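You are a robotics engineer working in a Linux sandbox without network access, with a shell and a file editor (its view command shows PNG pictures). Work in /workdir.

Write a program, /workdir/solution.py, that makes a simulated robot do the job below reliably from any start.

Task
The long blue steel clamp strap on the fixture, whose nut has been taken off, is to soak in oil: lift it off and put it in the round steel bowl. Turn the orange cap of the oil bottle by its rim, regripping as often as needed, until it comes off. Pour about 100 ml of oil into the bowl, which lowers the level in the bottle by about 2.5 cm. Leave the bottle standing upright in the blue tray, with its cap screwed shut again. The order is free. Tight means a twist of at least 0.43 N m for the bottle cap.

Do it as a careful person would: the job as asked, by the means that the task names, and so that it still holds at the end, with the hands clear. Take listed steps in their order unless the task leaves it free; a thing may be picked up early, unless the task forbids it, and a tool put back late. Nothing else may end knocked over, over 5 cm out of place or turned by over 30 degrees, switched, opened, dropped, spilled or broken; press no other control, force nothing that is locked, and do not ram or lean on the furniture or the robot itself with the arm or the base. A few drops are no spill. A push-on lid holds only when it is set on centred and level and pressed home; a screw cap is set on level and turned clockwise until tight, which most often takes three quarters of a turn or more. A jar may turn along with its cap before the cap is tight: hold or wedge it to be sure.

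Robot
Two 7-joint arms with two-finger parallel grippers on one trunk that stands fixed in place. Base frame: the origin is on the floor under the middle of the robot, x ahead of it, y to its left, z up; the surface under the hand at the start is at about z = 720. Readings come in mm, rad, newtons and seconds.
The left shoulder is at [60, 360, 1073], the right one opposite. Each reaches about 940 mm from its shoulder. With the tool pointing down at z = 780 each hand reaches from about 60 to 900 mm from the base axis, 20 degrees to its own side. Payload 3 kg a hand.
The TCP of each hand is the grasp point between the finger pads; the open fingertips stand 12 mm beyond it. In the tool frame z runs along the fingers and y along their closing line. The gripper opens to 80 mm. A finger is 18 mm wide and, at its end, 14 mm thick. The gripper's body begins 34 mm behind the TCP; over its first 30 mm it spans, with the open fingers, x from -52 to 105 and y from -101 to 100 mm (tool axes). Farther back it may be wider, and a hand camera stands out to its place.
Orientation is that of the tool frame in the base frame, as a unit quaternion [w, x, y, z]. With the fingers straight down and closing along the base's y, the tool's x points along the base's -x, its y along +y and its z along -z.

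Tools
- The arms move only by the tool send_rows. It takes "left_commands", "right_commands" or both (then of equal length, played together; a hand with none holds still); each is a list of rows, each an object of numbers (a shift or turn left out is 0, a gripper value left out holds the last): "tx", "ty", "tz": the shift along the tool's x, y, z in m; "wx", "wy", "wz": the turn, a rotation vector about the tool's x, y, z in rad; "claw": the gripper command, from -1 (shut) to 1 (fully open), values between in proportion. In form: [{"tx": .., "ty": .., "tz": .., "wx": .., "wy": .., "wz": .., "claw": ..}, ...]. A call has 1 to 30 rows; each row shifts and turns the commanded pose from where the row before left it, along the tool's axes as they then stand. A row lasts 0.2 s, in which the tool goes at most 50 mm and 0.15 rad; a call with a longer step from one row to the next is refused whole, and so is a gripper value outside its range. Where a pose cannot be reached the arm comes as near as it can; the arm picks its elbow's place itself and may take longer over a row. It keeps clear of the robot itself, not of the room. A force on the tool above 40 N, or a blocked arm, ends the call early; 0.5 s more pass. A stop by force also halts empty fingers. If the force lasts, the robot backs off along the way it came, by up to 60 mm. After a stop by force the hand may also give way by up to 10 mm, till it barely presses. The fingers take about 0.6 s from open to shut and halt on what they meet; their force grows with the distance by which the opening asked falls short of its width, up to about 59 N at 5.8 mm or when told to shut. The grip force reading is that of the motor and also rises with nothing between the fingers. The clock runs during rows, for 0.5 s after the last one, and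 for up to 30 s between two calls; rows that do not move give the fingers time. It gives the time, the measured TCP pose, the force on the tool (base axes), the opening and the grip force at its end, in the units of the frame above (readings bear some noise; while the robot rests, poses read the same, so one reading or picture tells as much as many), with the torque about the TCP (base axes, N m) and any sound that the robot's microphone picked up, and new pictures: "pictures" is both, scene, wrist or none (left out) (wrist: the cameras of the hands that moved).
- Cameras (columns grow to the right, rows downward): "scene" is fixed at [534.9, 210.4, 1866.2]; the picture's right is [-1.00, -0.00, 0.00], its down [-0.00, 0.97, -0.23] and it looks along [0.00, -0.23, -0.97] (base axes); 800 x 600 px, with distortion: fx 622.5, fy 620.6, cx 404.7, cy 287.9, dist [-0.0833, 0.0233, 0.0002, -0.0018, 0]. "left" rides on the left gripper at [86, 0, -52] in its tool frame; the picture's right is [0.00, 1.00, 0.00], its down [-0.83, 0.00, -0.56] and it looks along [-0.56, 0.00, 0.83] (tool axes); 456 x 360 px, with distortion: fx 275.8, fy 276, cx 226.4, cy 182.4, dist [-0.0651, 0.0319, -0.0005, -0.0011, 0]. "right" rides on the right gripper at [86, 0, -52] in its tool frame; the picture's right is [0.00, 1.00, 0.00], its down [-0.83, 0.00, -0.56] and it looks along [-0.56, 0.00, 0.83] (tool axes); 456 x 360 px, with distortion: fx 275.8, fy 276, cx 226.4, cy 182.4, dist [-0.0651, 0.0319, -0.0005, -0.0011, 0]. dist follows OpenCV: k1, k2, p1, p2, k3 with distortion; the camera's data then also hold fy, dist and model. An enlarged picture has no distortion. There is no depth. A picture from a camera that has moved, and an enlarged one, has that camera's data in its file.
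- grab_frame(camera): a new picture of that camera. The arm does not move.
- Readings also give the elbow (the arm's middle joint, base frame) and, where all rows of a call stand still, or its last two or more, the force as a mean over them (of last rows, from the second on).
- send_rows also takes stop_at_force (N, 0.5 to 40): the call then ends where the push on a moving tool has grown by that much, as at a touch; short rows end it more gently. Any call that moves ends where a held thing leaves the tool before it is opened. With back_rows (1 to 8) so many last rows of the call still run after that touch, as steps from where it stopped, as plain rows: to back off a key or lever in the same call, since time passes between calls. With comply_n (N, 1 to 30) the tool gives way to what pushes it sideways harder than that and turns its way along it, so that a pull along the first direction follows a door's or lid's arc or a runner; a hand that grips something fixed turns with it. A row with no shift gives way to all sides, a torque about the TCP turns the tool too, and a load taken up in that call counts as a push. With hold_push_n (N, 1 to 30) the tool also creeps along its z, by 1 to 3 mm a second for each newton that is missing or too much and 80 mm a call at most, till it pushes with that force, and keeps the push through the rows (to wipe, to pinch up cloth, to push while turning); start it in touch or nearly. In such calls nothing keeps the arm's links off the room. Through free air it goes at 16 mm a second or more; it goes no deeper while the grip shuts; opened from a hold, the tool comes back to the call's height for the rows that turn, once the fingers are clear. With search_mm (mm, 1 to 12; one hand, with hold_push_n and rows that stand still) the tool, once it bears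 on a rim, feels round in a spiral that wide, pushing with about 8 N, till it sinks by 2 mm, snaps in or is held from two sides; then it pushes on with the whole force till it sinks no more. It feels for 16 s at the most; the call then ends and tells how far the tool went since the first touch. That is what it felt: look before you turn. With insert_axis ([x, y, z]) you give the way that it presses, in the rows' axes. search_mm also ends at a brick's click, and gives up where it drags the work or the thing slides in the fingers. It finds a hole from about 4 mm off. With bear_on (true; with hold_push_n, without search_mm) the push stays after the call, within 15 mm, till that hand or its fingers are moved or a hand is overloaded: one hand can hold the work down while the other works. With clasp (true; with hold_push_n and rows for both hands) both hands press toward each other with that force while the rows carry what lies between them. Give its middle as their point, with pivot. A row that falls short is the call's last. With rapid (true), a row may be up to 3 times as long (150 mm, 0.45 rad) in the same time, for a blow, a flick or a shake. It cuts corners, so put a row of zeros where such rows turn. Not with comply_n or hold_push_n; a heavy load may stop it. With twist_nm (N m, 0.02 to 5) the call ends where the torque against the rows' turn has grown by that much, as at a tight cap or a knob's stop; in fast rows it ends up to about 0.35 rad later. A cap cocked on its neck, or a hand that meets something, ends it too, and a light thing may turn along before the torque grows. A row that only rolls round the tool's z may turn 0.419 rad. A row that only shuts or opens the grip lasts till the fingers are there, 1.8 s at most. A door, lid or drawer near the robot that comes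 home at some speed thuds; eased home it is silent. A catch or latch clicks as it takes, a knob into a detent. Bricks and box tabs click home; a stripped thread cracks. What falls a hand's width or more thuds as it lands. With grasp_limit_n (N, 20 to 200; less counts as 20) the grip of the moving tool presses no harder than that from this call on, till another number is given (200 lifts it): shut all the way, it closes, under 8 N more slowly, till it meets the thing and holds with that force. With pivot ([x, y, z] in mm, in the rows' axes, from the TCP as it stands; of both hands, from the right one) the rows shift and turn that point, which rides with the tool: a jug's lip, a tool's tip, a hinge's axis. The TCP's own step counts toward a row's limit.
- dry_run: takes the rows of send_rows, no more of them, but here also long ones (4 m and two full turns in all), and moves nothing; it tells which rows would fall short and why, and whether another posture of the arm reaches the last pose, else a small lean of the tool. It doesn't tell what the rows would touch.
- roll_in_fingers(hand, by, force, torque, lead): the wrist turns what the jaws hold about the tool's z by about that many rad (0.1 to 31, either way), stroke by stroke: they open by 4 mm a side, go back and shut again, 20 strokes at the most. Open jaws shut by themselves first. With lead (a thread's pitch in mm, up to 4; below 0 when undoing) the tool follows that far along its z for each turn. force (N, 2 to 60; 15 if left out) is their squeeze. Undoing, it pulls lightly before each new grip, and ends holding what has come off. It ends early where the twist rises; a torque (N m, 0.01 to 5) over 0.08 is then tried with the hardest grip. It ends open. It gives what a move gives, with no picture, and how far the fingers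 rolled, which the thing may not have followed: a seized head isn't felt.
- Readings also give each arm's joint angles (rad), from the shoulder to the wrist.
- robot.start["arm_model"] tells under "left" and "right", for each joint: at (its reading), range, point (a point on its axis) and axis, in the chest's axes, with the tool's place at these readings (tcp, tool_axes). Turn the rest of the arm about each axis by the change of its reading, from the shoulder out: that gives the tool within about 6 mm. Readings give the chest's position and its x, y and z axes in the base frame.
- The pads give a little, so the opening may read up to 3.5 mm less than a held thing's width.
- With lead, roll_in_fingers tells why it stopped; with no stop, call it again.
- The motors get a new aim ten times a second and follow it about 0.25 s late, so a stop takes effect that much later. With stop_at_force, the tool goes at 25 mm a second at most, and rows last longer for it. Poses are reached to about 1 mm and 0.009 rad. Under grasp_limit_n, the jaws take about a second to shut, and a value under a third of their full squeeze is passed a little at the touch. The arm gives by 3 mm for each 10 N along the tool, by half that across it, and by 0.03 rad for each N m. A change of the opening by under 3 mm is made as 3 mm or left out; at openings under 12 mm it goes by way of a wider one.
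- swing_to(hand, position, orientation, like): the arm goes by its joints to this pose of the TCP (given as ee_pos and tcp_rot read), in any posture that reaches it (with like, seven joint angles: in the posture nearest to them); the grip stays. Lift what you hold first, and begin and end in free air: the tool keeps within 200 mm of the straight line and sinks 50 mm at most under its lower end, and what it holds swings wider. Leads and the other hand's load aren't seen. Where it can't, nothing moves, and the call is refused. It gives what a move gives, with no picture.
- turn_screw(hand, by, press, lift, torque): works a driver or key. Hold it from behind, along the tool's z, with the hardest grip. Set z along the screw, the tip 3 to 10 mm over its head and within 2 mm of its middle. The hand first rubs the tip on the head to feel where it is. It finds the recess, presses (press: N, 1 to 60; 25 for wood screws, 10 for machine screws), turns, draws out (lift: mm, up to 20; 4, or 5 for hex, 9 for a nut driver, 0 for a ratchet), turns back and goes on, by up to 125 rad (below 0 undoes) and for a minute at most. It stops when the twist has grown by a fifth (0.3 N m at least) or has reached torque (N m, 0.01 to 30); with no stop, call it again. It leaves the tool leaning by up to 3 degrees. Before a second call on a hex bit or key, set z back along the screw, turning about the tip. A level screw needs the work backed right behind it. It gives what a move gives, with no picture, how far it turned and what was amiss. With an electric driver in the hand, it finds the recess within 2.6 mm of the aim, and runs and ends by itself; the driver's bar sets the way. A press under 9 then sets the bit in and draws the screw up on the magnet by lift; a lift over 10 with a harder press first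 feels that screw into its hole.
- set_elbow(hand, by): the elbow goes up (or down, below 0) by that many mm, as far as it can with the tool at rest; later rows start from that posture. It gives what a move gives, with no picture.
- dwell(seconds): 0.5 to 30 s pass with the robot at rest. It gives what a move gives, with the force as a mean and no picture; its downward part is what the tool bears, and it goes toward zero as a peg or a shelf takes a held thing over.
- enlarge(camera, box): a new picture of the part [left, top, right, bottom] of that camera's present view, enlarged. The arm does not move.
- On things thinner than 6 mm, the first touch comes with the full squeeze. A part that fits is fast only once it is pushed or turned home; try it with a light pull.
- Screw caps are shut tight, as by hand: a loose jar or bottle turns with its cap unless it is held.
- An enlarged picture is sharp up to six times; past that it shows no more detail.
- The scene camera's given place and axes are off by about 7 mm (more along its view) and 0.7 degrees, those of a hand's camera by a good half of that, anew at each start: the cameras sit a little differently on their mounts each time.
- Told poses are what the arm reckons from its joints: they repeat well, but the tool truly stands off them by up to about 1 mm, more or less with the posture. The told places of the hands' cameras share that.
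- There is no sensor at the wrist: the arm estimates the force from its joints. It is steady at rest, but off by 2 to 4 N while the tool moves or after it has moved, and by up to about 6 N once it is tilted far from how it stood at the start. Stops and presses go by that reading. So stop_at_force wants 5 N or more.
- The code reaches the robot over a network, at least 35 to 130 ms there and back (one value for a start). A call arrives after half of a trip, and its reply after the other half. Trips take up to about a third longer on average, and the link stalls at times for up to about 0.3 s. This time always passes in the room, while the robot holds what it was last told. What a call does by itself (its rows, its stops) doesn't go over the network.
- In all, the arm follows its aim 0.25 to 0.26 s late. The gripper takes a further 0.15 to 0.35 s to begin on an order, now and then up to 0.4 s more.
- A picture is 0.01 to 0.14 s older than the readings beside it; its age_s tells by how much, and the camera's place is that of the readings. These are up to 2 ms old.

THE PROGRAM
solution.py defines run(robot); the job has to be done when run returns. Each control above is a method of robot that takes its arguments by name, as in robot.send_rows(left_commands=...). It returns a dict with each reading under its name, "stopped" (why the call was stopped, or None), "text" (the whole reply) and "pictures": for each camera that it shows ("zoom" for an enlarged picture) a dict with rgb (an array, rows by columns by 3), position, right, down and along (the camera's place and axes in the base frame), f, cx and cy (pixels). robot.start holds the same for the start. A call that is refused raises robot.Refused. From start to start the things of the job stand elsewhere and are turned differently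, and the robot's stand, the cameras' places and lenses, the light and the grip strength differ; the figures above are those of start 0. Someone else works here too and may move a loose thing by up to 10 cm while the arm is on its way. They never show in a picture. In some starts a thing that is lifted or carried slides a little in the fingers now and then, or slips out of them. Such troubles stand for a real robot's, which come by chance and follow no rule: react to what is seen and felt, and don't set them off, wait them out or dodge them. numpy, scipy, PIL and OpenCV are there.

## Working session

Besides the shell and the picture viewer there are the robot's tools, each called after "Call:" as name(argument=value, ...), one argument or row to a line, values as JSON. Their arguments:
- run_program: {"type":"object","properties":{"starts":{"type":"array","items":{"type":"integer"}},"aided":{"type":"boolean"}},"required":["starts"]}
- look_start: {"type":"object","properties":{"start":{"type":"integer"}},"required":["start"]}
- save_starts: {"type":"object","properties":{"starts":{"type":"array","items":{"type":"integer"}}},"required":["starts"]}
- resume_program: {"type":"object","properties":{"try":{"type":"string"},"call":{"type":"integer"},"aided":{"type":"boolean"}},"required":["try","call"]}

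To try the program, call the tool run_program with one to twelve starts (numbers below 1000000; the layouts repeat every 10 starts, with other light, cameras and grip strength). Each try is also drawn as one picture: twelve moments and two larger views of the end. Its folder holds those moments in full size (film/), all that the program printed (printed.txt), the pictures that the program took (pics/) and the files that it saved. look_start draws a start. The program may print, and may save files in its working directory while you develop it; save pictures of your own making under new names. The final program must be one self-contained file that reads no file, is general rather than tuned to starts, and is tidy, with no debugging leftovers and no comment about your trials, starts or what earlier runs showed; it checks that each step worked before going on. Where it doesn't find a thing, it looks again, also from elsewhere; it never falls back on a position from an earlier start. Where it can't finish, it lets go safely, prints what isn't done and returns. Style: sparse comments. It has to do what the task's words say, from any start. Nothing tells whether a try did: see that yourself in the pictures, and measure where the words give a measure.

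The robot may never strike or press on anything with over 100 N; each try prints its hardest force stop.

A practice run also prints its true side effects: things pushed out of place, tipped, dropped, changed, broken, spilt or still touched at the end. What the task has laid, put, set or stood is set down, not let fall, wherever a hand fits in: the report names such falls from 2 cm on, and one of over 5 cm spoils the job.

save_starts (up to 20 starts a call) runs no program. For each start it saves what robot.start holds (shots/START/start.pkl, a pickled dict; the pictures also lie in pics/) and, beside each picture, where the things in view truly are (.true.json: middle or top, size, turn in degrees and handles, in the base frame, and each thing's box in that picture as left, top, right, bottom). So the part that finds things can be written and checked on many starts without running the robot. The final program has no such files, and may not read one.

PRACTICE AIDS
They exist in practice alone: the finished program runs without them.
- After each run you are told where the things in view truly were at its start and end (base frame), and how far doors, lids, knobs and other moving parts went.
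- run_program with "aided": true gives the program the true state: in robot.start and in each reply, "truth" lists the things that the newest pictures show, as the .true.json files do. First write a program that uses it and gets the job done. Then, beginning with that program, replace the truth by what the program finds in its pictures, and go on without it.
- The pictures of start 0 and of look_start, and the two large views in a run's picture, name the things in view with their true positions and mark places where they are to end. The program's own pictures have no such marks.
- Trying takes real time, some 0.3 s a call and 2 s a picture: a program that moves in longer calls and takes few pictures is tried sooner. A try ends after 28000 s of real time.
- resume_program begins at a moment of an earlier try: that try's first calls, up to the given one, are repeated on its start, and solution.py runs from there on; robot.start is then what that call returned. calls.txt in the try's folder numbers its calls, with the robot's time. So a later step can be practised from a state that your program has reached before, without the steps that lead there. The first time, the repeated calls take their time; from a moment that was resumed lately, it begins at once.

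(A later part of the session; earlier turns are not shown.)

```bash
cd /workdir && wc -l src/*.py && cat build.py
```

```text
  235 src/p1_geom.py
  292 src/p2_see.py
  122 src/p3_arm.py
  127 src/p4_plan.py
  582 src/p5_job.py
 1358 total
import sys,glob
s=''.join(open(f).read().rstrip('\n')+'\n\n\n' for f in sorted(glob.glob('/workdir/src/p*.py'))).rstrip('\n')+'\n'
for extra in sys.argv[1:]: s+='\n\n'+open(f'/workdir/{extra}.py').read()
open('/workdir/solution.py','w').write(s); print(len(s.splitlines()),'lines')
```

```bash
cd /workdir && cat src/p1_geom.py src/p3_arm.py
```

```text
"""Soak the clamp strap: strap into the bowl, 100 ml of oil over it, bottle capped and in the tray.

Lengths are in mm, angles in rad, poses are (position, rotation matrix) in the base frame.
"""
import cv2
import numpy as np
from scipy import ndimage, optimize, signal
from scipy.spatial.transform import Rotation

TABLE, BENCH_REACH = 720.0, 700.0
STRAP = np.array([157.0, 38.0, 20.0])
STRAP_SEAT = TABLE + 220.0
STUD_OFFSET, STUD_RISE = 32.0, 41.0
BOWL_OUT, BOWL_IN, BOWL_RIM, BOWL_FLOOR = 106.0, 95.0, TABLE + 81.0, TABLE + 4.0
TRAY = np.array([160.0, 110.0, 30.0])
TRAY_FLOOR = TABLE + 4.0
BOTTLE_R, OIL_R, NECK_R, MOUTH_H, RING_H = 37.0, 35.7, 13.7, 188.0, 170.5
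CAP_R, CAP_H, CAP_TOP_H = 18.0, 16.0, 191.0

UP = np.array([0.0, 0.0, 1.0])
rad = np.radians


class Trouble(Exception):
    """A step that cannot be finished."""


class NoWay(Trouble):
    """An arm cannot get to any of the poses offered."""


class Again(Trouble):
    """Things are not as expected, so the step starts anew."""


class Slipped(Again):
    """A held thing has left the fingers."""

    def __init__(self, arm):
        super().__init__(f"the {arm.side} hand lost what it held")
        self.arm = arm


# ---------------------------------------------------------------- geometry

def vec(*parts):
    return np.array(parts, float)


def unit(v):
    return np.asarray(v, float) / np.linalg.norm(v)


def at_height(p, z):
    return vec(p[0], p[1], z)


def heading(angle):
    return vec(np.cos(angle), np.sin(angle), 0)


def bearing(v):
    return np.arctan2(v[1], v[0])


def apart(a, b):
    return float(np.hypot(a[0] - b[0], a[1] - b[1]))


def wrap(angle, period=2 * np.pi):
    return (angle + period / 2) % period - period / 2


def turn(rotvec):
    return cv2.Rodrigues(np.asarray(rotvec, float))[0]


def rotvec_of(R):
    return Rotation.from_matrix(R).as_rotvec()


def tool_down(yaw=0.0):
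    """Fingers down, the hand's camera looking along the heading yaw."""
    return turn([0, 0, yaw]) @ np.diag([-1.0, 1.0, -1.0])


def tool_level(yaw):
    """Fingers level along the heading yaw, the hand's camera on top."""
    return np.column_stack([UP, np.cross(heading(yaw), UP), heading(yaw)])


def claw_for(opening):
    return float(np.clip(opening / 40.0 - 1.0, -1.0, 1.0))


def circle(radius, z, n=48):
    a = np.linspace(0, 2 * np.pi, n, endpoint=False)
    return np.column_stack([radius * np.cos(a), radius * np.sin(a), np.full(n, z)])


def corners(size):
    return np.array([[x, y, z] for x in (-.5, .5) for y in (-.5, .5) for z in (-.5, .5)]) * size


def between(start, end, step, angle):
    """Poses from start (left out) to end, eased in and out, no step over the given ones."""
    (p0, R0), (p1, R1) = start, end
    w = rotvec_of(R0.T @ R1)
    need = max(np.linalg.norm(p1 - p0) / step, np.linalg.norm(w) / angle, 1e-6)
    if need <= 1:
        return [end]
    shares = np.r_[0.4, np.ones(int(np.ceil(need - 0.8))), 0.4]
    return [(p0 + s * (p1 - p0), R0 @ turn(s * w)) for s in np.cumsum(shares) / shares.sum()]


def trace(start, waypoints, step=45.0, angle=0.14):
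    poses = []
    for pose in waypoints:
        poses += between(start, pose, step, angle)
        start = pose
    return poses


def pillar(centre, radius, top):
    """Distance function of an upright cylinder standing on the table."""
    def distance(P):
        d = np.column_stack([np.hypot(*(P[:, :2] - centre[:2]).T) - radius, P[:, 2] - top])
        return np.linalg.norm(np.maximum(d, 0), axis=1) + np.minimum(d.max(1), 0)
    return distance


def block(centre, yaw, length, width, top):
    """Distance function of a box standing on the table."""
    def distance(P):
        local = (P - at_height(centre, top)) @ turn([0, 0, yaw])
        d = np.column_stack([abs(local[:, 0]) - length / 2, abs(local[:, 1]) - width / 2, local[:, 2]])
        return np.linalg.norm(np.maximum(d, 0), axis=1) + np.minimum(d.max(1), 0)
    return distance


def oil_kept(tilt):
    """Millilitres that the open bottle keeps at this tilt."""
    heights = np.arange(3.5, MOUTH_H)
    radii = np.interp(heights, [125, 166], [OIL_R, NECK_R])
    wet = np.clip(((MOUTH_H - heights) / np.tan(tilt) - NECK_R) / radii, -1, 1)
    return float((radii ** 2 * (np.arccos(-wet) + wet * np.sqrt(1 - wet ** 2))).sum() / 1000)


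def tilt_keeping(volume):
    tilts = rad(np.arange(103.0, 54.0, -1.0))
    return float(np.interp(volume, [oil_kept(t) for t in tilts], tilts))


# ---------------------------------------------------------------- arm model

HAND_BALLS = np.array(
    [[0, s * 48, 2, 12] for s in (-1, 1)] + [[0, s * 58, -22, 13] for s in (-1, 1)]
    + [[0, y, -56, 23] for y in (-80, -48, -16, 16, 48, 80)] + [[0, y, -90, 30] for y in (-74, -37, 0, 37, 74)]
    + [[-39, 0, -57, 17], [-39, 0, -72, 17], [90, 0, -68, 20], [55, 0, -88, 14], [0, -68, -130, 30],
       [0, 72, -122, 22], [0, 0, -140, 48], [0, 0, -190, 48], [0, 0, -235, 48]], float)


class Model:
    """Kinematics of one arm and a cover of balls for it."""

    def __init__(self, start, side):
        model = start["arm_model"][side]
        chest, origin = np.array(start["chest axes"]).T, np.array(start["chest position"])
        self.zero = np.array(model["at"])
        self.low, self.high = np.array(model["range"]).T
        self.points = np.array(model["point"]) @ chest.T + origin
        self.axes = np.array([unit(chest @ a) for a in model["axis"]])
        self.tcp = chest @ model["tcp"] + origin
        self.tool = chest @ np.array(model["tool_axes"]).T
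        self.shoulder = self.points[0]

    def forward(self, q):
        R, t = np.eye(3), np.zeros(3)
        points, axes = np.empty((7, 3)), np.empty((7, 3))
        for i in range(7):
            points[i], axes[i] = R @ self.points[i] + t, R @ self.axes[i]
            R = R @ turn(self.axes[i] * (q[i] - self.zero[i]))
            t = points[i] - R @ self.points[i]
        return R @ self.tcp + t, R @ self.tool, points, axes

    def solve(self, pose, q, rounds=40):
        """Joint angles near q that reach the pose, or None."""
        for _ in range(rounds):
            p, R, points, axes = self.forward(q)
            error = np.r_[(pose[0] - p) / 300, rotvec_of(pose[1] @ R.T)]
            if np.linalg.norm(error) < 2e-3:
                return q
            J = np.r_[np.cross(axes, p - points).T / 300, axes.T]
            for _ in range(2):
                step = J.T @ np.linalg.solve(J @ J.T + 1e-3 * np.eye(6), error)
                J[:, ((q <= self.low + 0.03) & (step < 0)) | ((q >= self.high - 0.03) & (step > 0))] = 0
            q = np.clip(q + step * min(1, 0.4 / abs(step).max()), self.low + 0.03, self.high - 0.03)
        return None

    def follow(self, q, waypoints):
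        """The postures along straight moves through the waypoints, or None."""
        postures = []
        for pose in trace(self.forward(q)[:2], waypoints, 60.0, 0.25):
            new = self.solve(pose, q, 15)
            if new is None or abs(new - q).max() > 0.9:
                return None
            q = new
            postures.append(q)
        return postures

    def slack(self, q):
        """Smallest way left to a joint limit, a stretched elbow or a straight wrist."""
        return min((q - self.low).min(), (self.high - q).min(), q[3] - 0.45, abs(q[5]))

    def balls(self, q, load=None):
        p, R, points, axes = self.forward(q)
        hand = HAND_BALLS if load is None else np.vstack([HAND_BALLS, load])
        shoulder, elbow, wrist = points[1], points[3], points[5]
        arm = [[*(wrist + s * axes[5]), 56] for s in (-45, 0, 45)]
        arm += [[*(wrist + p - 207 * R[:, 2]) / 2, 55], [*elbow, 80], [*(shoulder + elbow) / 2, 70], [*shoulder, 85]]
        arm += [[*(wrist + s * (elbow - wrist)), r] for s, r in ((0.25, 75), (0.5, 68), (0.75, 65))]
        return np.vstack([np.column_stack([hand[:, :3] @ R.T + p, hand[:, 3]]), arm])


def crowd(balls):
    """Distance function of a set of balls."""
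    def distance(P):
        return (np.linalg.norm(P[:, None] - balls[None, :, :3], axis=2) - balls[:, 3]).min(1)
    return distance


def room_left(balls, obstacles):
    return min(float((distance(balls[:, :3]) - balls[:, 3]).min()) for distance in obstacles)


# ---------------------------------------------------------------- robot

class Link:
    """The robot and its latest readings."""

    def __init__(self, robot):
        self.robot, self.readings = robot, robot.start

    def call(self, name, **arguments):
        reply = getattr(self.robot, name)(**arguments)
        if "left_ee_pos" in reply:
            self.readings = reply
        return reply

    def picture(self, camera):
        return self.call("grab_frame", camera=camera)["pictures"][camera]


class Arm:
    def __init__(self, link, side):
        self.link, self.side = link, side
        self.model = Model(link.readings, side)
        self.mount_error = np.zeros(6)
        self.load = self.held_width = None
        start = link.readings["pictures"].get(side) or link.picture(side)
        p, R = self.pose
        self.camera_place = R.T @ (start["position"] - p)
        self.camera_axes = R.T @ np.column_stack([start["right"], start["down"], start["along"]])

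    def reading(self, name):
        return self.link.readings[f"{self.side}_{name}"]

    @property
    def pose(self):
        w, x, y, z = self.reading("tcp_rot")
        return vec(*self.reading("ee_pos")), Rotation.from_quat([x, y, z, w]).as_matrix()

    @property
    def joints(self):
        return vec(*self.reading("joint angles"))

    @property
    def opening(self):
        return self.reading("opening")

    def is_at(self, pose):
        p, R = self.pose
        return np.linalg.norm(p - pose[0]) < 8 and np.linalg.norm(rotvec_of(R.T @ pose[1])) < 0.06

    def body(self):
        return crowd(self.model.balls(self.joints, self.load))

    def send(self, rows, **options):
        reply = self.link.call("send_rows", **{f"{self.side}_commands": rows}, **options)
        self.check_hold(reply["stopped"])
        return reply

    def hold(self, load):
        self.load, self.held_width = load, self.opening

    def check_hold(self, stopped=None):
        if self.load is not None and (self.opening < self.held_width - 6 or "left the tool" in (stopped or "")):
            self.load = None
            raise Slipped(self)

    def release(self, opening):
        self.load = None
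        self.set_opening(opening, grasp_limit_n=200)

    def move(self, *waypoints, step=45.0, angle=0.14, opening=None, **options):
        """Straight moves through the waypoints; returns why they were stopped, or None."""
        while True:
            p, R = self.pose
            rows, left_over = [], []
            for goal in waypoints:
                if rows and np.allclose(p, goal[0], atol=0.5) and np.allclose(R, goal[1], atol=2e-3):
                    continue
                poses = between((p, R), goal, step, angle)
                if len(rows) + len(poses) > 30:
                    left_over.append(goal)
                for p1, R1 in poses[:30 - len(rows)]:
                    shift = np.r_[R.T @ (p1 - p) / 1000, rotvec_of(R.T @ R1)]
                    rows.append(dict(zip(("tx", "ty", "tz", "wx", "wy", "wz"), shift.tolist())))
                    p, R = p1, R1
            if opening is not None:
                rows[0]["claw"] = claw_for(opening)
            stopped = self.send(rows, **options)["stopped"]
            if stopped or not left_over:
                return stopped
            waypoints = left_over

    def shift(self, offset, **options):
        p, R = self.pose
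        return self.move((p + offset, R), **options)

    def touch(self, goal, force):
        """Goes straight toward a place till it meets something; returns how far short of it that was."""
        for limit in (force, force + 4):
            before = self.pose[0]
            stopped = self.move((goal, self.pose[1]), step=4.0, stop_at_force=limit)
            if not stopped or np.linalg.norm(self.pose[0] - goal) < 12 or np.linalg.norm(self.pose[0] - before) < 2:
                break
        return float(np.linalg.norm(self.pose[0] - goal))

    def set_opening(self, opening, **options):
        self.send([{"claw": claw_for(opening)}], **options)
        return self.opening

    def wait(self, seconds):
        return self.link.call("dwell", seconds=float(seconds))

    def look(self):
        return View(self.link.picture(self.side), self)

    def viewpoint(self, place, target, yaw):
        """The pose that has the camera at place, aimed at target, its picture's down side toward yaw."""
        along = unit(target - place)
        right = unit(np.cross(heading(yaw), along))
        R = np.column_stack([right, np.cross(along, right), along]) @ self.camera_axes.T
        return place - R @ self.camera_place, R
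```

```bash
cd /workdir && cat src/p4_plan.py
```

```text
# ---------------------------------------------------------------- planning

BENCH = [block(vec(0, 0, 0), 0, 9000, 9000, TABLE + 20),
         block(vec(1100, 0, 0), 0, 1000, 3000, TABLE + 80),
         block(vec(1060, -1100, 0), 0, 1000, 1000, TABLE + 250)]


def fixture_at(seat):
    """Distance functions of the plate, the mould and the other clamps around the strap's seat."""
    if seat is None:
        return [block(vec(1280, 0, 0), 0, 1000, 3000, STRAP_SEAT + 140)]
    centre, yaw = seat[:3], seat[3]
    along, across = heading(yaw), heading(yaw + np.pi / 2)
    return [block(centre + 265 * along + 280 * across, yaw, 600, 600, STRAP_SEAT),
            block(centre + 329 * along + 279 * across, yaw, 500, 600, STRAP_SEAT + 135),
            block(centre + 380 * across, yaw, 300, 560, STRAP_SEAT + 80)]


class Cell:
    """Where the things are, and ways for the arms between them."""

    def __init__(self, robot):
        self.link = Link(robot)
        self.left, self.right = Arm(self.link, "left"), Arm(self.link, "right")
        self.bottle = self.bowl = self.tray = self.seat = None

    def obstacles(self, arm, skip=()):
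        other = self.right if arm is self.left else self.left
        groups = {"bench": BENCH, "fixture": fixture_at(self.seat), "arm": [other.body()]}
        if self.bottle is not None and self.right.load is None:
            groups["bottle"] = [pillar(self.bottle, BOTTLE_R, self.bottle[2] + 140),
                                pillar(self.bottle, CAP_R + 5, self.bottle[2] + CAP_TOP_H)]
        if self.bowl is not None:
            groups["bowl"] = [pillar(self.bowl, BOWL_OUT, BOWL_RIM)]
        if self.tray is not None:
            groups["tray"] = [block(self.tray, self.tray[3], *TRAY[:2], TABLE + TRAY[2])]
        return [distance for name, group in groups.items() if name not in skip for distance in group]

    def ways(self, arm, goal):
        """Ways to a pose that pass over whatever may have been put in between."""
        p, R = arm.pose
        if apart(p, goal[0]) < 30 and np.linalg.norm(rotvec_of(R.T @ goal[1])) < 0.1:
            yield [goal]
        balls = HAND_BALLS if arm.load is None else np.vstack([HAND_BALLS, arm.load])
        hang = max((balls[:, 3] - balls[:, :3] @ turned[2]).max() for turned in (R, goal[1]))
        cruise = hang + (BOWL_RIM + 15 if arm is self.right and arm.load is not None else TABLE + CAP_TOP_H + 25)
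        halfway = R @ turn(rotvec_of(R.T @ goal[1]) / 2)
        outward = (p + goal[0]) / 2 - arm.model.shoulder
        wide = arm.model.shoulder + 450 * heading(bearing(outward))
        routes = [(0, None), (0, halfway), (0, turn(np.pi * UP) @ halfway), (130, None), (130, halfway)]
        if arm.load is None:
            routes.append((130, tool_down(bearing(outward))))
        for rise, via in routes:
            first, last = (at_height(place, max(place[2], cruise + rise)) for place in (p, goal[0]))
            middle = [] if via is None else [(at_height(wide, (first[2] + last[2]) / 2), via)]
            yield [(first, R), *middle, (last, goal[1]), goal]

    @staticmethod
    def strain(arm, postures, obstacles, load):
        """From 0 for easy postures with room to spare, up to infinity for unusable ones."""
        if postures is None:
            return np.inf
        room = min(room_left(arm.model.balls(q, load), obstacles) for q in postures)
        slack = min(arm.model.slack(q) for q in postures)
        return np.inf if room < 0 else max(0, 1 - room / 30) ** 2 + max(0, 1 - slack / 0.35) ** 2

    def choose(self, arm, options, skip=()):
        """Of options {key: (cost, poses)}, the easiest: its key and the way to its first pose, or None.

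        What is named in skip may be touched after the first pose.
        """
        everything, remaining = self.obstacles(arm), self.obstacles(arm, skip)
        load = None if "load" in skip else arm.load
        best, least = None, np.inf
        for key, (cost, poses) in sorted(options.items(), key=lambda option: option[1][0]):
            for rank, way in enumerate(self.ways(arm, poses[0])):
                total = cost + 0.05 * rank
                if total >= least:
                    break
                postures = arm.model.follow(arm.joints, way)
                total += self.strain(arm, postures, everything, arm.load)
                if total < least and len(poses) > 1:
                    total += self.strain(arm, arm.model.follow(postures[-1], poses[1:]), remaining, load)
                if total < least:
                    best, least = (key, way), total
        return best

    def go(self, arm, options, aim, skip=(), opening=None):
        """Goes to the first pose of the easiest option and returns its key."""
        for _ in range(3):
            choice = self.choose(arm, options, skip)
            if choice is None:
                break
            key, way = choice
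            speed = {} if arm.load is None else {"step": 30.0, "angle": 0.1}
            stopped = arm.move(*way, opening=opening, **speed)
            if stopped:
                arm.shift(40 * UP, step=10.0)
                raise Again(f"the {arm.side} arm was stopped on its way {aim}")
            if arm.is_at(way[-1]):
                return key
        raise NoWay(f"the {arm.side} arm has no free way {aim}")

    def park(self, arm):
        side = np.sign(arm.model.shoulder[1])
        options = {}
        for rank, angle in enumerate((0.6, 0.3, 0.9)):
            place = at_height(arm.model.shoulder + 380 * heading(side * angle), TABLE + 430)
            options[angle] = (0.2 * rank, [(place, tool_down())])
        if not any(arm.is_at(poses[0]) for _, poses in options.values()):
            self.go(arm, options, "to its rest")

    def look_at(self, arm, target, height, slants=(0.0, 0.3, 0.6), side=0.0, aim=0.0):
        """A view of a place from a height above it, by choice from the first slant and from side of the line to the arm's shoulder.

        With aim, the camera looks that far beyond the place, so that a held thing does not hide it.
        """
        target = target[:3]
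        options = {}
        for rank, slant in enumerate(slants):
            for swing in (0.0, 0.5, -0.5, 1.0, -1.0):
                yaw = bearing(arm.model.shoulder - target) + side + swing
                place = target + height * (np.tan(slant) * heading(yaw) + UP)
                pose = arm.viewpoint(place, target - aim * heading(yaw), yaw + np.pi)
                options[slant, swing] = (0.15 * rank + 0.2 * abs(swing), [pose])
        self.go(arm, options, "to look")
        return arm.look()
```

```bash
cd /workdir && cat src/p5_job.py
```

```text
# ---------------------------------------------------------------- the job

TRIES = 9
STRAP_GRIP, STRAP_DEPTH = 26.0, 19.5
GRIP_H, GRIP_SHORT, CAP_GRIP_H = 98.0, 6.0, 187.5
BOTTLE_IN_HAND = vec(-GRIP_H, 0, GRIP_SHORT)
DOSE, ML_PER_MM = 100.0, 4.0
BOTTLE_BALLS = np.array([[x, 0, GRIP_SHORT, r] for x, r in ((-64, 42), (-28, 40), (8, 40), (45, 29), (80, 22))])
CAP_BALLS = np.array([[0, 0, 4, 20.0]])
HEADINGS = rad(np.arange(-30, 215, 15))
BENCH_SPOTS = [vec(x, y, TABLE) for x in (360, 620) for y in range(-640, 500, 220)]
FIXTURE_SPOTS = [vec(860, y, STRAP_SEAT) for y in (120, 330, -90)]


class Finder(Cell):
    """Finds the things and keeps their places up to date."""

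    def __init__(self, robot):
        super().__init__(robot)
        self.strap = None
        self.capped = True

    def search(self, name, see, spots, near, scene=None, height=500):
        """Looks for a thing with the scene camera, then with a hand from one place after another."""
        found = see(scene or View(self.link.picture("scene")))
        for spot in sorted(spots, key=lambda spot: apart(spot, near)):
            if found is not None:
                break
            arm, other = self.left, self.right
            if spot[1] < -150 and self.right.load is None:
                arm, other = other, arm
            try:
                if other.load is None:
                    self.park(other)
                found = see(self.look_at(arm, spot, height, (0.0, 0.35, 0.7, 1.0)))
            except NoWay:
                continue
        if found is None:
            raise Trouble(f"the {name} was not found")
        return found

    def see_bottle(self, view):
        """The foot of the standing bottle, by its cap or else by the ring on its neck, or None."""
        floor = TABLE if self.bottle is None else self.bottle[2]
        if self.capped:
            sight = see_cap(view, floor + CAP_TOP_H)
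            return None if sight is None else at_height(sight[0], floor)
        ring = see_ring(view, self.bottle + RING_H * UP)
        return None if ring is None else at_height(ring, floor)

    def find_bottle(self, scene=None):
        if self.bottle is None:
            self.bottle = self.search("bottle", self.see_bottle, BENCH_SPOTS, vec(350, -50), scene)
        else:
            around = [self.bottle + 90 * heading(angle) for angle in rad([0, 90, 180, 270])]
            self.bottle = self.search("bottle", self.see_bottle, [self.bottle, *around, *BENCH_SPOTS], self.bottle, height=400)

    def find_bowl(self, scene=None):
        near = vec(380, 150) if self.bowl is None else self.bowl
        self.bowl = self.search("bowl", lambda view: see_bowl(view, vec(400, 50), 480), BENCH_SPOTS, near, scene)

    def find_tray(self, scene=None):
        near = vec(380, -400) if self.tray is None else self.tray
        self.tray = self.search("tray", lambda view: see_tray(view, self.tray), BENCH_SPOTS, near, scene)

    def check_bowl(self, view):
        seen, score = rate_bowl(view, self.bowl, 130)
        moved = apart(seen, self.bowl) > 12
        if score > (0.33 if moved else 0.15):
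            self.bowl = seen
        else:
            self.bowl_lost = moved = True
        if moved:
            raise Again("the bowl was not where it had been seen")

    def measure_bowl(self, view_of):
        """Sets the bowl's place from a free view of it."""
        for _ in range(3):
            seen = see_bowl(view_of(), self.bowl, 140)
            if seen is not None:
                self.bowl = seen
                return
            self.find_bowl()
        raise Trouble("the bowl was not seen from close by")

    def calibrate(self, arm):
        """Three views of the cap give its place and how the hand's camera sits."""
        arm.mount_error, blobs = np.zeros(6), []
        for height, side in ((240, -1.1), (165, 0.0), (120, 1.1)):
            sight = see_cap(self.look_at(arm, self.bottle + (CAP_TOP_H - 8) * UP, height, (0.55, 0.3, 0.0), side))
            if sight is None:
                self.find_bottle()
                raise Again("the cap was not seen from close by")
            self.bottle = at_height(sight[0], TABLE)
            blobs.append(sight[1])
        top = calibrate(blobs, self.bottle)
        if max(np.median(abs(blob.gaps(CAP_AND_RING + top))) * blob.view.scale(top) for blob in blobs) > 1.6:
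            raise Again("the views of the cap disagree")
        self.bottle = at_height(top, TABLE)
        self.calibrated.append(arm)

    def survey(self):
        if self.seat is None:
            self.park(self.right)
            self.park(self.left)
            scene = View(self.link.picture("scene"))
            for find in (self.find_bottle, self.find_bowl, self.find_tray):
                find(scene)
            self.seat = self.strap = self.search("strap", see_strap, FIXTURE_SPOTS, FIXTURE_SPOTS[0], scene, 250)
        for arm, other in ((self.right, self.left), (self.left, self.right)):
            if arm not in self.calibrated:
                self.park(other)
                self.calibrate(arm)
        self.measure_bowl(lambda: self.look_at(self.left, self.bowl, 330))


class Job(Finder):
    def __init__(self, robot):
        super().__init__(robot)
        self.calibrated = []
        self.bowl_lost = False
        self.foot_in_hand = BOTTLE_IN_HAND
        self.strap_edge = self.home = self.full = self.last_pour = None
        self.taken = []
        self.flow = 0.010

    # ---- the strap

    def strap_grip(self, flip, swivel, lean, offset=np.inf):
        """The hand's pose on the strap once this is swivelled on its stud, at most offset beside where it lies."""
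        centre, yaw = self.strap[:3], self.strap[3] + flip
        lever = STUD_OFFSET + STRAP_GRIP
        side = min(lever * np.sin(swivel), offset)
        place = centre + (STUD_OFFSET - lever * np.cos(swivel)) * heading(yaw) - side * heading(yaw + np.pi / 2)
        return place + (STRAP_DEPTH - STRAP[2] / 2) * UP, tool_down(yaw + swivel + np.pi) @ turn([0, lean, 0])

    def lift_strap(self):
        arm, seated = self.left, self.strap[2] > STRAP_SEAT - 20
        options = {}
        for flip in (0,) if seated else (0, np.pi):
            for swivel in rad([0, 8, 14, 19, 23, 27, 31] if seated else [0]):
                for lean in rad([17, 26, 32, 38, 44]):
                    (p, R), grip = self.strap_grip(flip, swivel, lean, 8), self.strap_grip(flip, swivel, lean)
                    poses = [(p - 130 * R[:, 2] + 12 * R[:, 0], R), (p, R), grip, (grip[0] + 60 * UP, R)]
                    options[flip, swivel, lean] = (3 * swivel + 0.5 * lean, poses)
        flip, swivel, lean = self.go(arm, options, "to the strap", ["fixture" if seated else "bench"], opening=80)
        above, before = arm.pose, self.strap
        self.strap = see_strap(arm.look(), [STRAP_SEAT if seated else TABLE])
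        if self.strap is None:
            raise Again("the strap was not seen from close by")
        if apart(self.seat, self.strap) < 45 and abs(self.seat[3] - self.strap[3]) < 0.06:
            self.seat = self.strap
        self.strap[3] = before[3] + wrap(self.strap[3] - before[3], np.pi)
        if apart(before, self.strap) > 6 or abs(before[3] - self.strap[3]) > 0.06:
            raise Again("the strap was not where it had been seen")
        (p, R), grip = self.strap_grip(flip, swivel, lean, 8), self.strap_grip(flip, swivel, lean)
        self.strap = None
        arm.move((p - 45 * R[:, 2], R))
        if arm.touch(p, 8) < 3:
            arm.move(grip, step=3.0)
            if abs(arm.set_opening(0) - STRAP[1]) < 5:
                along, up = vec(np.cos(lean), 0, np.sin(lean)), vec(np.sin(lean), 0, -np.cos(lean))
                self.strap_edge = (STRAP_GRIP + STRAP[0] / 2) * along - STRAP_DEPTH * up
                arm.hold(np.array([[*((STRAP_GRIP + s) * along - 9 * up), 22] for s in range(-64, 65, 32)]))
                if not arm.shift((STUD_RISE + 16) * UP, step=5.0):
                    arm.shift(20 * UP - 60 * heading(self.seat[3] + np.pi / 2) * seated, step=15.0)
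                    return
                arm.touch(grip[0], 15)
            arm.release(80)
        arm.move(above, step=15.0)
        raise Again("the strap did not come off")

    def lower_strap(self):
        """The hand is wider than the bowl, so the strap's end goes down first and the strap swings in the fingers."""
        arm, edge = self.left, self.strap_edge

        def least_drop(lean):
            return BOWL_RIM + 2 + 28 * np.sin(lean) - 34 * np.cos(lean) - BOWL_FLOOR

        def stage(yaw, first_lean, last_lean, share):
            first = max((turn([0, first_lean, 0]) @ edge)[2], least_drop(first_lean))
            drop = first + share * (least_drop(last_lean) - first)
            out = 66 + 10 * share - np.sqrt(edge @ edge - drop ** 2)
            R = tool_down(yaw) @ turn([0, first_lean + share * (last_lean - first_lean), 0])
            return at_height(self.bowl, BOWL_FLOOR + drop) - out * heading(yaw), R

        options = {}
        for yaw in rad(np.arange(-180, 180, 20)):
            for leans in rad([(0, 0), (9, 0), (18, 0), (26, 0), (18, 8), (26, 14)]):
                p, R = stage(yaw, *leans, 0)
                poses = [(p + 130 * UP, R), (p, R), stage(yaw, *leans, 1)]
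                options[(yaw, *leans)] = (leans[0] + 6 * leans[1], poses)
        choice = self.go(arm, options, "to the bowl", ["bowl", "load"])
        self.check_bowl(arm.look())
        p, R = stage(*choice, 0)
        arm.move((p + 100 * UP, R), (p + 85 * UP, R), step=20.0)
        if arm.touch(at_height(p, max(p[2] - 10, BOWL_FLOOR + least_drop(choice[1]))), 9) > 30:
            arm.move((p + 130 * UP, R))
            raise Again("the strap met something above the bowl's floor")
        arm.set_opening(0, grasp_limit_n=20)
        arm.move(*(stage(*choice, share) for share in (0.35, 0.7, 1.0)), step=3.0, angle=0.03, stop_at_force=28)
        arm.release(62)
        arm.move((p + 150 * UP, R), step=25.0)

    def strap_in_bowl(self):
        view = self.look_at(self.left, self.bowl, 280)
        self.measure_bowl(lambda: view)
        found = see_strap(view, [BOWL_FLOOR])
        return found is not None and apart(found, self.bowl) < 30

    def soak_strap(self):
        if self.bowl_lost:
            self.find_bowl()
            self.bowl_lost = False
        if self.left.load is None:
            if self.strap is None:
                self.park(self.left)
                self.strap = self.search("strap", lambda view: see_strap(view, (STRAP_SEAT, TABLE)),
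                                         FIXTURE_SPOTS + BENCH_SPOTS, self.seat, height=330)
                if apart(self.strap, self.bowl) < 60 and self.strap_in_bowl():
                    return
            self.lift_strap()
        self.lower_strap()
        if not self.strap_in_bowl():
            raise Again("the strap was not seen in the bowl")

    # ---- the bottle

    def hand_at(self, foot, yaw):
        """The right hand's pose that has the held bottle upright with its foot at a place."""
        R = tool_level(yaw)
        return foot - R @ self.foot_in_hand, R

    def measure_hold(self):
        """Finds by the neck's ring where the bottle sits in the right hand; returns the view and the bottle's foot."""
        view, (p, R) = self.right.look(), self.right.pose
        ring = see_part(view, RING, p + R @ self.foot_in_hand + RING_H * UP, [3, 3, 10])
        if ring is not None:
            self.foot_in_hand = R.T @ (ring - RING_H * UP - p)
        return view, p + R @ self.foot_in_hand

    def bottle_has_slid(self):
        return (abs(self.foot_in_hand - BOTTLE_IN_HAND) > [7, 5, 3.5]).any()

    def bottle_is_lifted(self):
        return self.right.load is not None and self.right.pose[0][2] + self.foot_in_hand[0] > self.bottle[2] + 6

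    def hold_bottle(self):
        arm = self.right
        if arm.load is not None:
            return
        if self.left.load is None:
            self.park(self.left)
        self.foot_in_hand = BOTTLE_IN_HAND
        options = {}
        for yaw in HEADINGS:
            p, R = self.hand_at(self.bottle, yaw)
            poses = [(p - back * R[:, 2] + up * UP, R) for back, up in ((105, 135), (80, 70), (60, 0), (0, 0))]
            options[yaw] = (0.15 * abs(yaw - np.pi / 2), poses)
        yaw = self.go(arm, options, "to the bottle", ["bottle"], opening=80)
        above, near = options[yaw][1][:2]
        for pose in (above, near):
            seen = None if pose is near and arm.move(near, step=15.0) else self.see_bottle(arm.look())
            if seen is None or apart(seen, self.bottle) > 10:
                arm.move(above, step=20.0)
                if seen is None:
                    self.park(arm)
                    self.find_bottle()
                else:
                    self.bottle = seen
                raise Again("the bottle was not where it had been seen")
            self.bottle = seen
        p, R = self.hand_at(self.bottle, yaw)
        arm.move((p - 60 * R[:, 2], R), step=15.0)
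        if arm.touch(p, 7) < 4:
            if 2 * BOTTLE_R - 6 < arm.set_opening(0) < 2 * BOTTLE_R + 2:
                arm.hold(BOTTLE_BALLS)
                self.home = self.bottle if self.home is None else self.home
                return
            arm.release(80)
        arm.move((p - 60 * R[:, 2], R), above, step=15.0)
        raise Again("the fingers did not get round the bottle")

    def lift_bottle(self):
        if not self.bottle_is_lifted():
            self.right.shift(12 * UP, step=4.0)
            self.right.shift(88 * UP, step=10.0)

    def hover_bottle(self, spots, aim):
        """Carries the bottle to above the easiest of some places; returns that place and the hand's heading."""
        options = {}
        for rank, foot in enumerate(spots):
            for yaw in HEADINGS:
                p, R = self.hand_at(foot, yaw)
                poses = [(p + 100 * UP, R), (p, R), (p - 70 * R[:, 2], R)]
                options[rank, yaw] = (0.4 * rank + 0.1 * abs(yaw - np.pi / 2), poses)
        rank, yaw = self.go(self.right, options, aim, ["load"])
        return spots[rank], yaw

    def stand_bottle(self, foot, yaw):
        """Lowers the held bottle onto a place."""
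        arm = self.right
        self.measure_hold()
        p, R = self.hand_at(foot, yaw)
        arm.move((p + 45 * UP, R), step=15.0)
        if abs(arm.touch(p - 9 * UP, 6) - 9) > 6:
            arm.move((p + 100 * UP, R), step=15.0)
            self.taken.append(foot)
            raise Again("the bottle met something else than its place")
        self.bottle = foot

    def free_spots(self, near, radius):
        """Places on the table, the nearest first, where a thing of that radius can stand."""
        spots = [at_height(near, TABLE) + vec(x, y, 0) for x in (0, 45, 90) for y in range(-225, 226, 45)]
        tray = block(self.tray, self.tray[3], *TRAY[:2], np.inf)
        spots = [spot for spot in spots if apart(spot, self.bowl) > BOWL_OUT + radius + 8
                 and tray(spot[None] + UP)[0] > radius + 4 and all(apart(spot, taken) > 60 for taken in self.taken)]
        return sorted(spots, key=lambda spot: apart(spot, near))[:6]

    def rest_bottle(self):
        """Stands the lifted bottle on the table and takes a fresh hold of it."""
        if self.bottle_is_lifted():
            self.stand_bottle(*self.hover_bottle(self.free_spots(self.home, BOTTLE_R), "to the table"))
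            self.right.release(80)
            if self.bottle_has_slid():
                self.leave_bottle()
            else:
                self.right.set_opening(0)
                self.right.hold(BOTTLE_BALLS)
        self.hold_bottle()

    def leave_bottle(self):
        arm = self.right
        back = -arm.pose[1][:, 2]
        arm.shift(70 * back, step=12.0)
        arm.shift(20 * back + 140 * UP, step=25.0)

    def after_slip(self, arm):
        """Frees a hand that has lost its hold, setting down what it may still have caught."""
        p, R = arm.pose
        if arm is self.right:
            if arm.opening > 15 and p[2] > TABLE + RING_H:
                arm.touch(at_height(p, TABLE + RING_H - 10), 6)
            self.bottle = at_height(p + GRIP_SHORT * R[:, 2], TABLE)
        arm.release(80)
        arm.wait(2)
        arm.shift(-80 * R[:, 2], step=12.0)
        arm.shift(60 * UP, step=20.0)

    # ---- the cap

    def over_neck(self):
        """Brings the left hand over the held bottle, with its fingers clear of the other hand's camera."""
        side, p = bearing(self.right.pose[1][:, 2]), self.bottle + CAP_GRIP_H * UP
        options = {}
        for yaw in (side, side + np.pi):
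            for swing in (0, 0.4, -0.4, 0.8, -0.8):
                R = tool_down(yaw + swing)
                options[yaw + swing] = (0.3 * abs(swing), [(p + 55 * UP, R), (p + 15 * UP, R)])
        return tool_down(self.go(self.left, options, "to the cap", ["arm"]))

    def cap_height(self, view):
        """How far the cap on the held bottle stands above its height when shut, and its top; None without a cap."""
        top = self.bottle + CAP_TOP_H * UP
        for rise in (0, 6, 12):
            shape = np.vstack([CAP_ALONE + rise * UP, CAP_AND_RING[len(CAP_ALONE):]])
            sight = see_cap(view, top[2], shape)
            if sight is not None:
                return at_height(sight[0], top[2] + rise)
        return None

    def grip_cap(self):
        """Sets the open left fingers round the cap."""
        arm = self.left
        if abs(arm.opening - 52) > 4:
            arm.set_opening(52)
        R = self.over_neck()
        sight = see_cap(arm.look(), self.bottle[2] + CAP_TOP_H)
        if sight is None:
            raise Again("the cap was not seen on the held bottle")
        self.bottle = at_height(sight[0], self.bottle[2])
        p = self.bottle + CAP_GRIP_H * UP
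        arm.move((p + 30 * UP, R), step=15.0)
        if arm.touch(p, 8) > 3:
            arm.move((p + 55 * UP, R), step=15.0)
            raise Again("the fingers did not get round the cap")

    def roll_cap(self, by, force, torque):
        reply = self.link.call("roll_in_fingers", hand="left", by=by, force=force, torque=torque, lead=np.sign(by) * 3.0)
        return reply["stopped"] or "", reply["fingers rolled"]

    def open_bottle(self):
        arm = self.left
        if not self.capped:
            return
        self.hold_bottle()
        self.grip_cap()
        if "come off" not in self.roll_cap(-20.0, 40.0, 1.5)[0]:
            arm.release(52)
            arm.shift(55 * UP, step=15.0)
            raise Again("the cap did not come off")
        self.capped = False
        arm.set_opening(0, grasp_limit_n=40)
        arm.hold(CAP_BALLS)
        arm.shift(12 * UP, step=3.0)
        arm.shift(45 * UP, step=10.0)
        self.cap_in_hand(arm.look())

    def cap_in_hand(self, view):
        """The middle of the held cap's top in the left tool frame."""
        p, R = self.left.pose
        self.left.check_hold()
        top = see_part(view, CAP_ALONE, p - 3.5 * R[:, 2], [4, 1, 4], R @ tool_down())
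        return vec(0, 0, -3.5) if top is None else R.T @ (top - p)

    def seat_cap(self):
        arm = self.left
        R = self.over_neck()
        view = arm.look()
        held, ring = self.cap_in_hand(view), see_ring(view, self.bottle + RING_H * UP, 25)
        if ring is None:
            raise Again("the bottle's neck was not seen")
        self.bottle = at_height(ring, self.bottle[2])
        p = self.bottle + CAP_TOP_H * UP - R @ held
        arm.move((p + 28 * UP, R), step=10.0)
        if arm.touch(p, 8) > 15:
            arm.move((p + 55 * UP, R), step=10.0)
            raise Again("the cap did not go over the neck")
        arm.load, self.capped = None, True
        self.roll_cap(20.0, 40.0, 0.6)
        arm.shift(50 * UP, step=15.0)

    def close_bottle(self):
        arm = self.left
        self.rest_bottle()
        if not self.capped:
            if arm.load is None:
                raise Trouble("the cap was dropped")
            self.seat_cap()
        self.grip_cap()
        stopped, rolled = self.roll_cap(12.0, 59.0, 0.7)
        arm.release(52)
        arm.shift(55 * UP, step=15.0)
        view = arm.look()
        if "twist" not in stopped or rolled > 0.5:
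            raise Again("the cap was not tight yet")

    # ---- pouring

    def view_bowl(self):
        """A view of the bowl from the side that the pouring hand leaves free."""
        side = rad(70) - bearing(self.left.model.shoulder - self.bowl)
        return self.look_at(self.left, self.bowl, 260, (0.77, 0.65), side, 70)

    def to_bowl(self):
        """Carries the bottle to where its lip tips over the bowl's middle; returns the way to roll the hand."""
        reach = MOUTH_H + self.foot_in_hand[0]
        height = BOWL_RIM + 14 + max(102, np.hypot(self.foot_in_hand[0], BOTTLE_R))
        options = {}
        for yaw in HEADINGS:
            for sign in (-1, 1):
                R = tool_level(yaw)
                p = at_height(self.bowl, height) - sign * reach * R[:, 1] - GRIP_SHORT * R[:, 2]
                turned = abs(wrap(yaw - bearing(self.right.pose[1][:, 2])))
                options[yaw, sign] = (0.1 * turned, [(p, R), (p, R @ turn([0, 0, sign * rad(100)]))])
        yaw, sign = self.go(self.right, options, "to the bowl")
        return options[yaw, sign][1][0], sign

    def tip(self, upright, sign, volume, wanted):
        """Lets about the wanted amount run out; the flow goes with the oil above the lip to the power 1.5."""
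        arm, (p, R) = self.right, upright
        kept = max(volume - wanted - 55, 15)
        seconds = 2 * ((volume - wanted - kept) ** -0.5 - (volume - kept) ** -0.5) / self.flow
        ready, pouring = ((p, R @ turn([0, 0, sign * tilt_keeping(v)])) for v in (volume + 70, kept))
        try:
            if arm.move(ready, angle=0.09):
                raise Again("the bottle met something over the bowl")
            self.check_bowl(self.left.look())
            self.last_pour = volume, kept, seconds
            arm.move(pouring, angle=0.035)
            arm.wait(np.clip(seconds - 1.6, 0.5, 30))
        finally:
            arm.move(ready, upright, angle=0.08)

    def oil_left(self):
        """Millilitres in the held bottle; learns from the last pour how readily the oil runs."""
        self.right.wait(2)
        levels = [see_level(*self.measure_hold()) for _ in range(2)]
        if self.bottle_has_slid() or None in levels or abs(levels[0] - levels[1]) > 1.5:
            self.rest_bottle()
            raise Again("the oil's level could not be read")
        volume = ML_PER_MM * (np.mean(levels) - 3)
        if self.last_pour:
            before, kept, seconds = self.last_pour
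            flow = 2 * (max(volume - kept, 5) ** -0.5 - (before - kept) ** -0.5) / seconds
            self.flow, self.last_pour = np.clip(flow, 0.6 * self.flow, 3 * self.flow), None
        return volume

    def pour(self):
        if self.capped:
            raise Trouble("the bottle is still shut")
        if self.bottle_is_lifted():
            self.hover_bottle(self.free_spots(self.home, BOTTLE_R), "aside")
        self.measure_bowl(self.view_bowl)
        self.hold_bottle()
        self.lift_bottle()
        upright, sign = self.to_bowl()
        for _ in range(TRIES):
            volume = self.oil_left()
            self.full = self.full or volume
            wanted = DOSE - (self.full - volume)
            if wanted < 3.5:
                return
            self.tip(upright, sign, volume, wanted * (0.7 if wanted > 50 else 1.0))
        raise Trouble(f"only {DOSE - wanted:.0f} ml ran out")

    # ---- putting away

    def view_tray(self):
        return self.look_at(self.left, self.tray, 400, (0.55, 0.7, 0.85, 1.0), -0.3)

    def bottle_in_tray(self):
        view = self.look_at(self.right, at_height(self.tray, TABLE + 100), 330)
        tray, bottle = see_tray(view, self.tray), self.see_bottle(view)
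        if tray is None or bottle is None:
            self.park(self.right)
            self.find_tray()
            self.find_bottle()
        else:
            self.tray, self.bottle = tray, bottle
        offset = (self.bottle - self.tray[:3]) @ turn(self.tray[3] * UP)
        return (abs(offset[:2]) < TRAY[:2] / 2 - BOTTLE_R + 6).all()

    def put_away(self):
        if not self.bottle_is_lifted():
            self.hold_bottle()
            self.park(self.left)
            self.lift_bottle()
        _, yaw = self.hover_bottle([at_height(self.tray, TRAY_FLOOR)], "to the tray")
        before, seen = self.tray, see_tray(self.view_tray(), self.tray)
        if seen is None:
            self.hover_bottle(self.free_spots(self.home, BOTTLE_R), "aside")
            seen = see_tray(self.view_tray(), self.tray)
            if seen is None:
                self.find_tray()
            raise Again("the tray was not where it had been seen")
        self.tray = seen
        if apart(seen, before) > 35:
            raise Again("the tray was not where it had been seen")
        self.stand_bottle(at_height(self.tray, TRAY_FLOOR), yaw)
        self.right.release(80)
        self.leave_bottle()
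        self.park(self.left)
        if not self.bottle_in_tray():
            raise Again("the bottle was not seen in the tray")

    # ---- the whole

    def persist(self, step):
        for tries_left in reversed(range(TRIES)):
            try:
                return step()
            except Again as again:
                if isinstance(again, Slipped):
                    self.after_slip(again.arm)
                if not tries_left:
                    raise

    def work(self):
        self.persist(self.survey)
        for step in (self.soak_strap, self.open_bottle, self.pour, self.close_bottle, self.put_away):
            self.persist(step)
        self.park(self.left)
        self.park(self.right)


def run(robot):
    job = Job(robot)
    try:
        job.work()
    except (Trouble, robot.Refused) as trouble:
        print(f"Stopped: {trouble}.")
```

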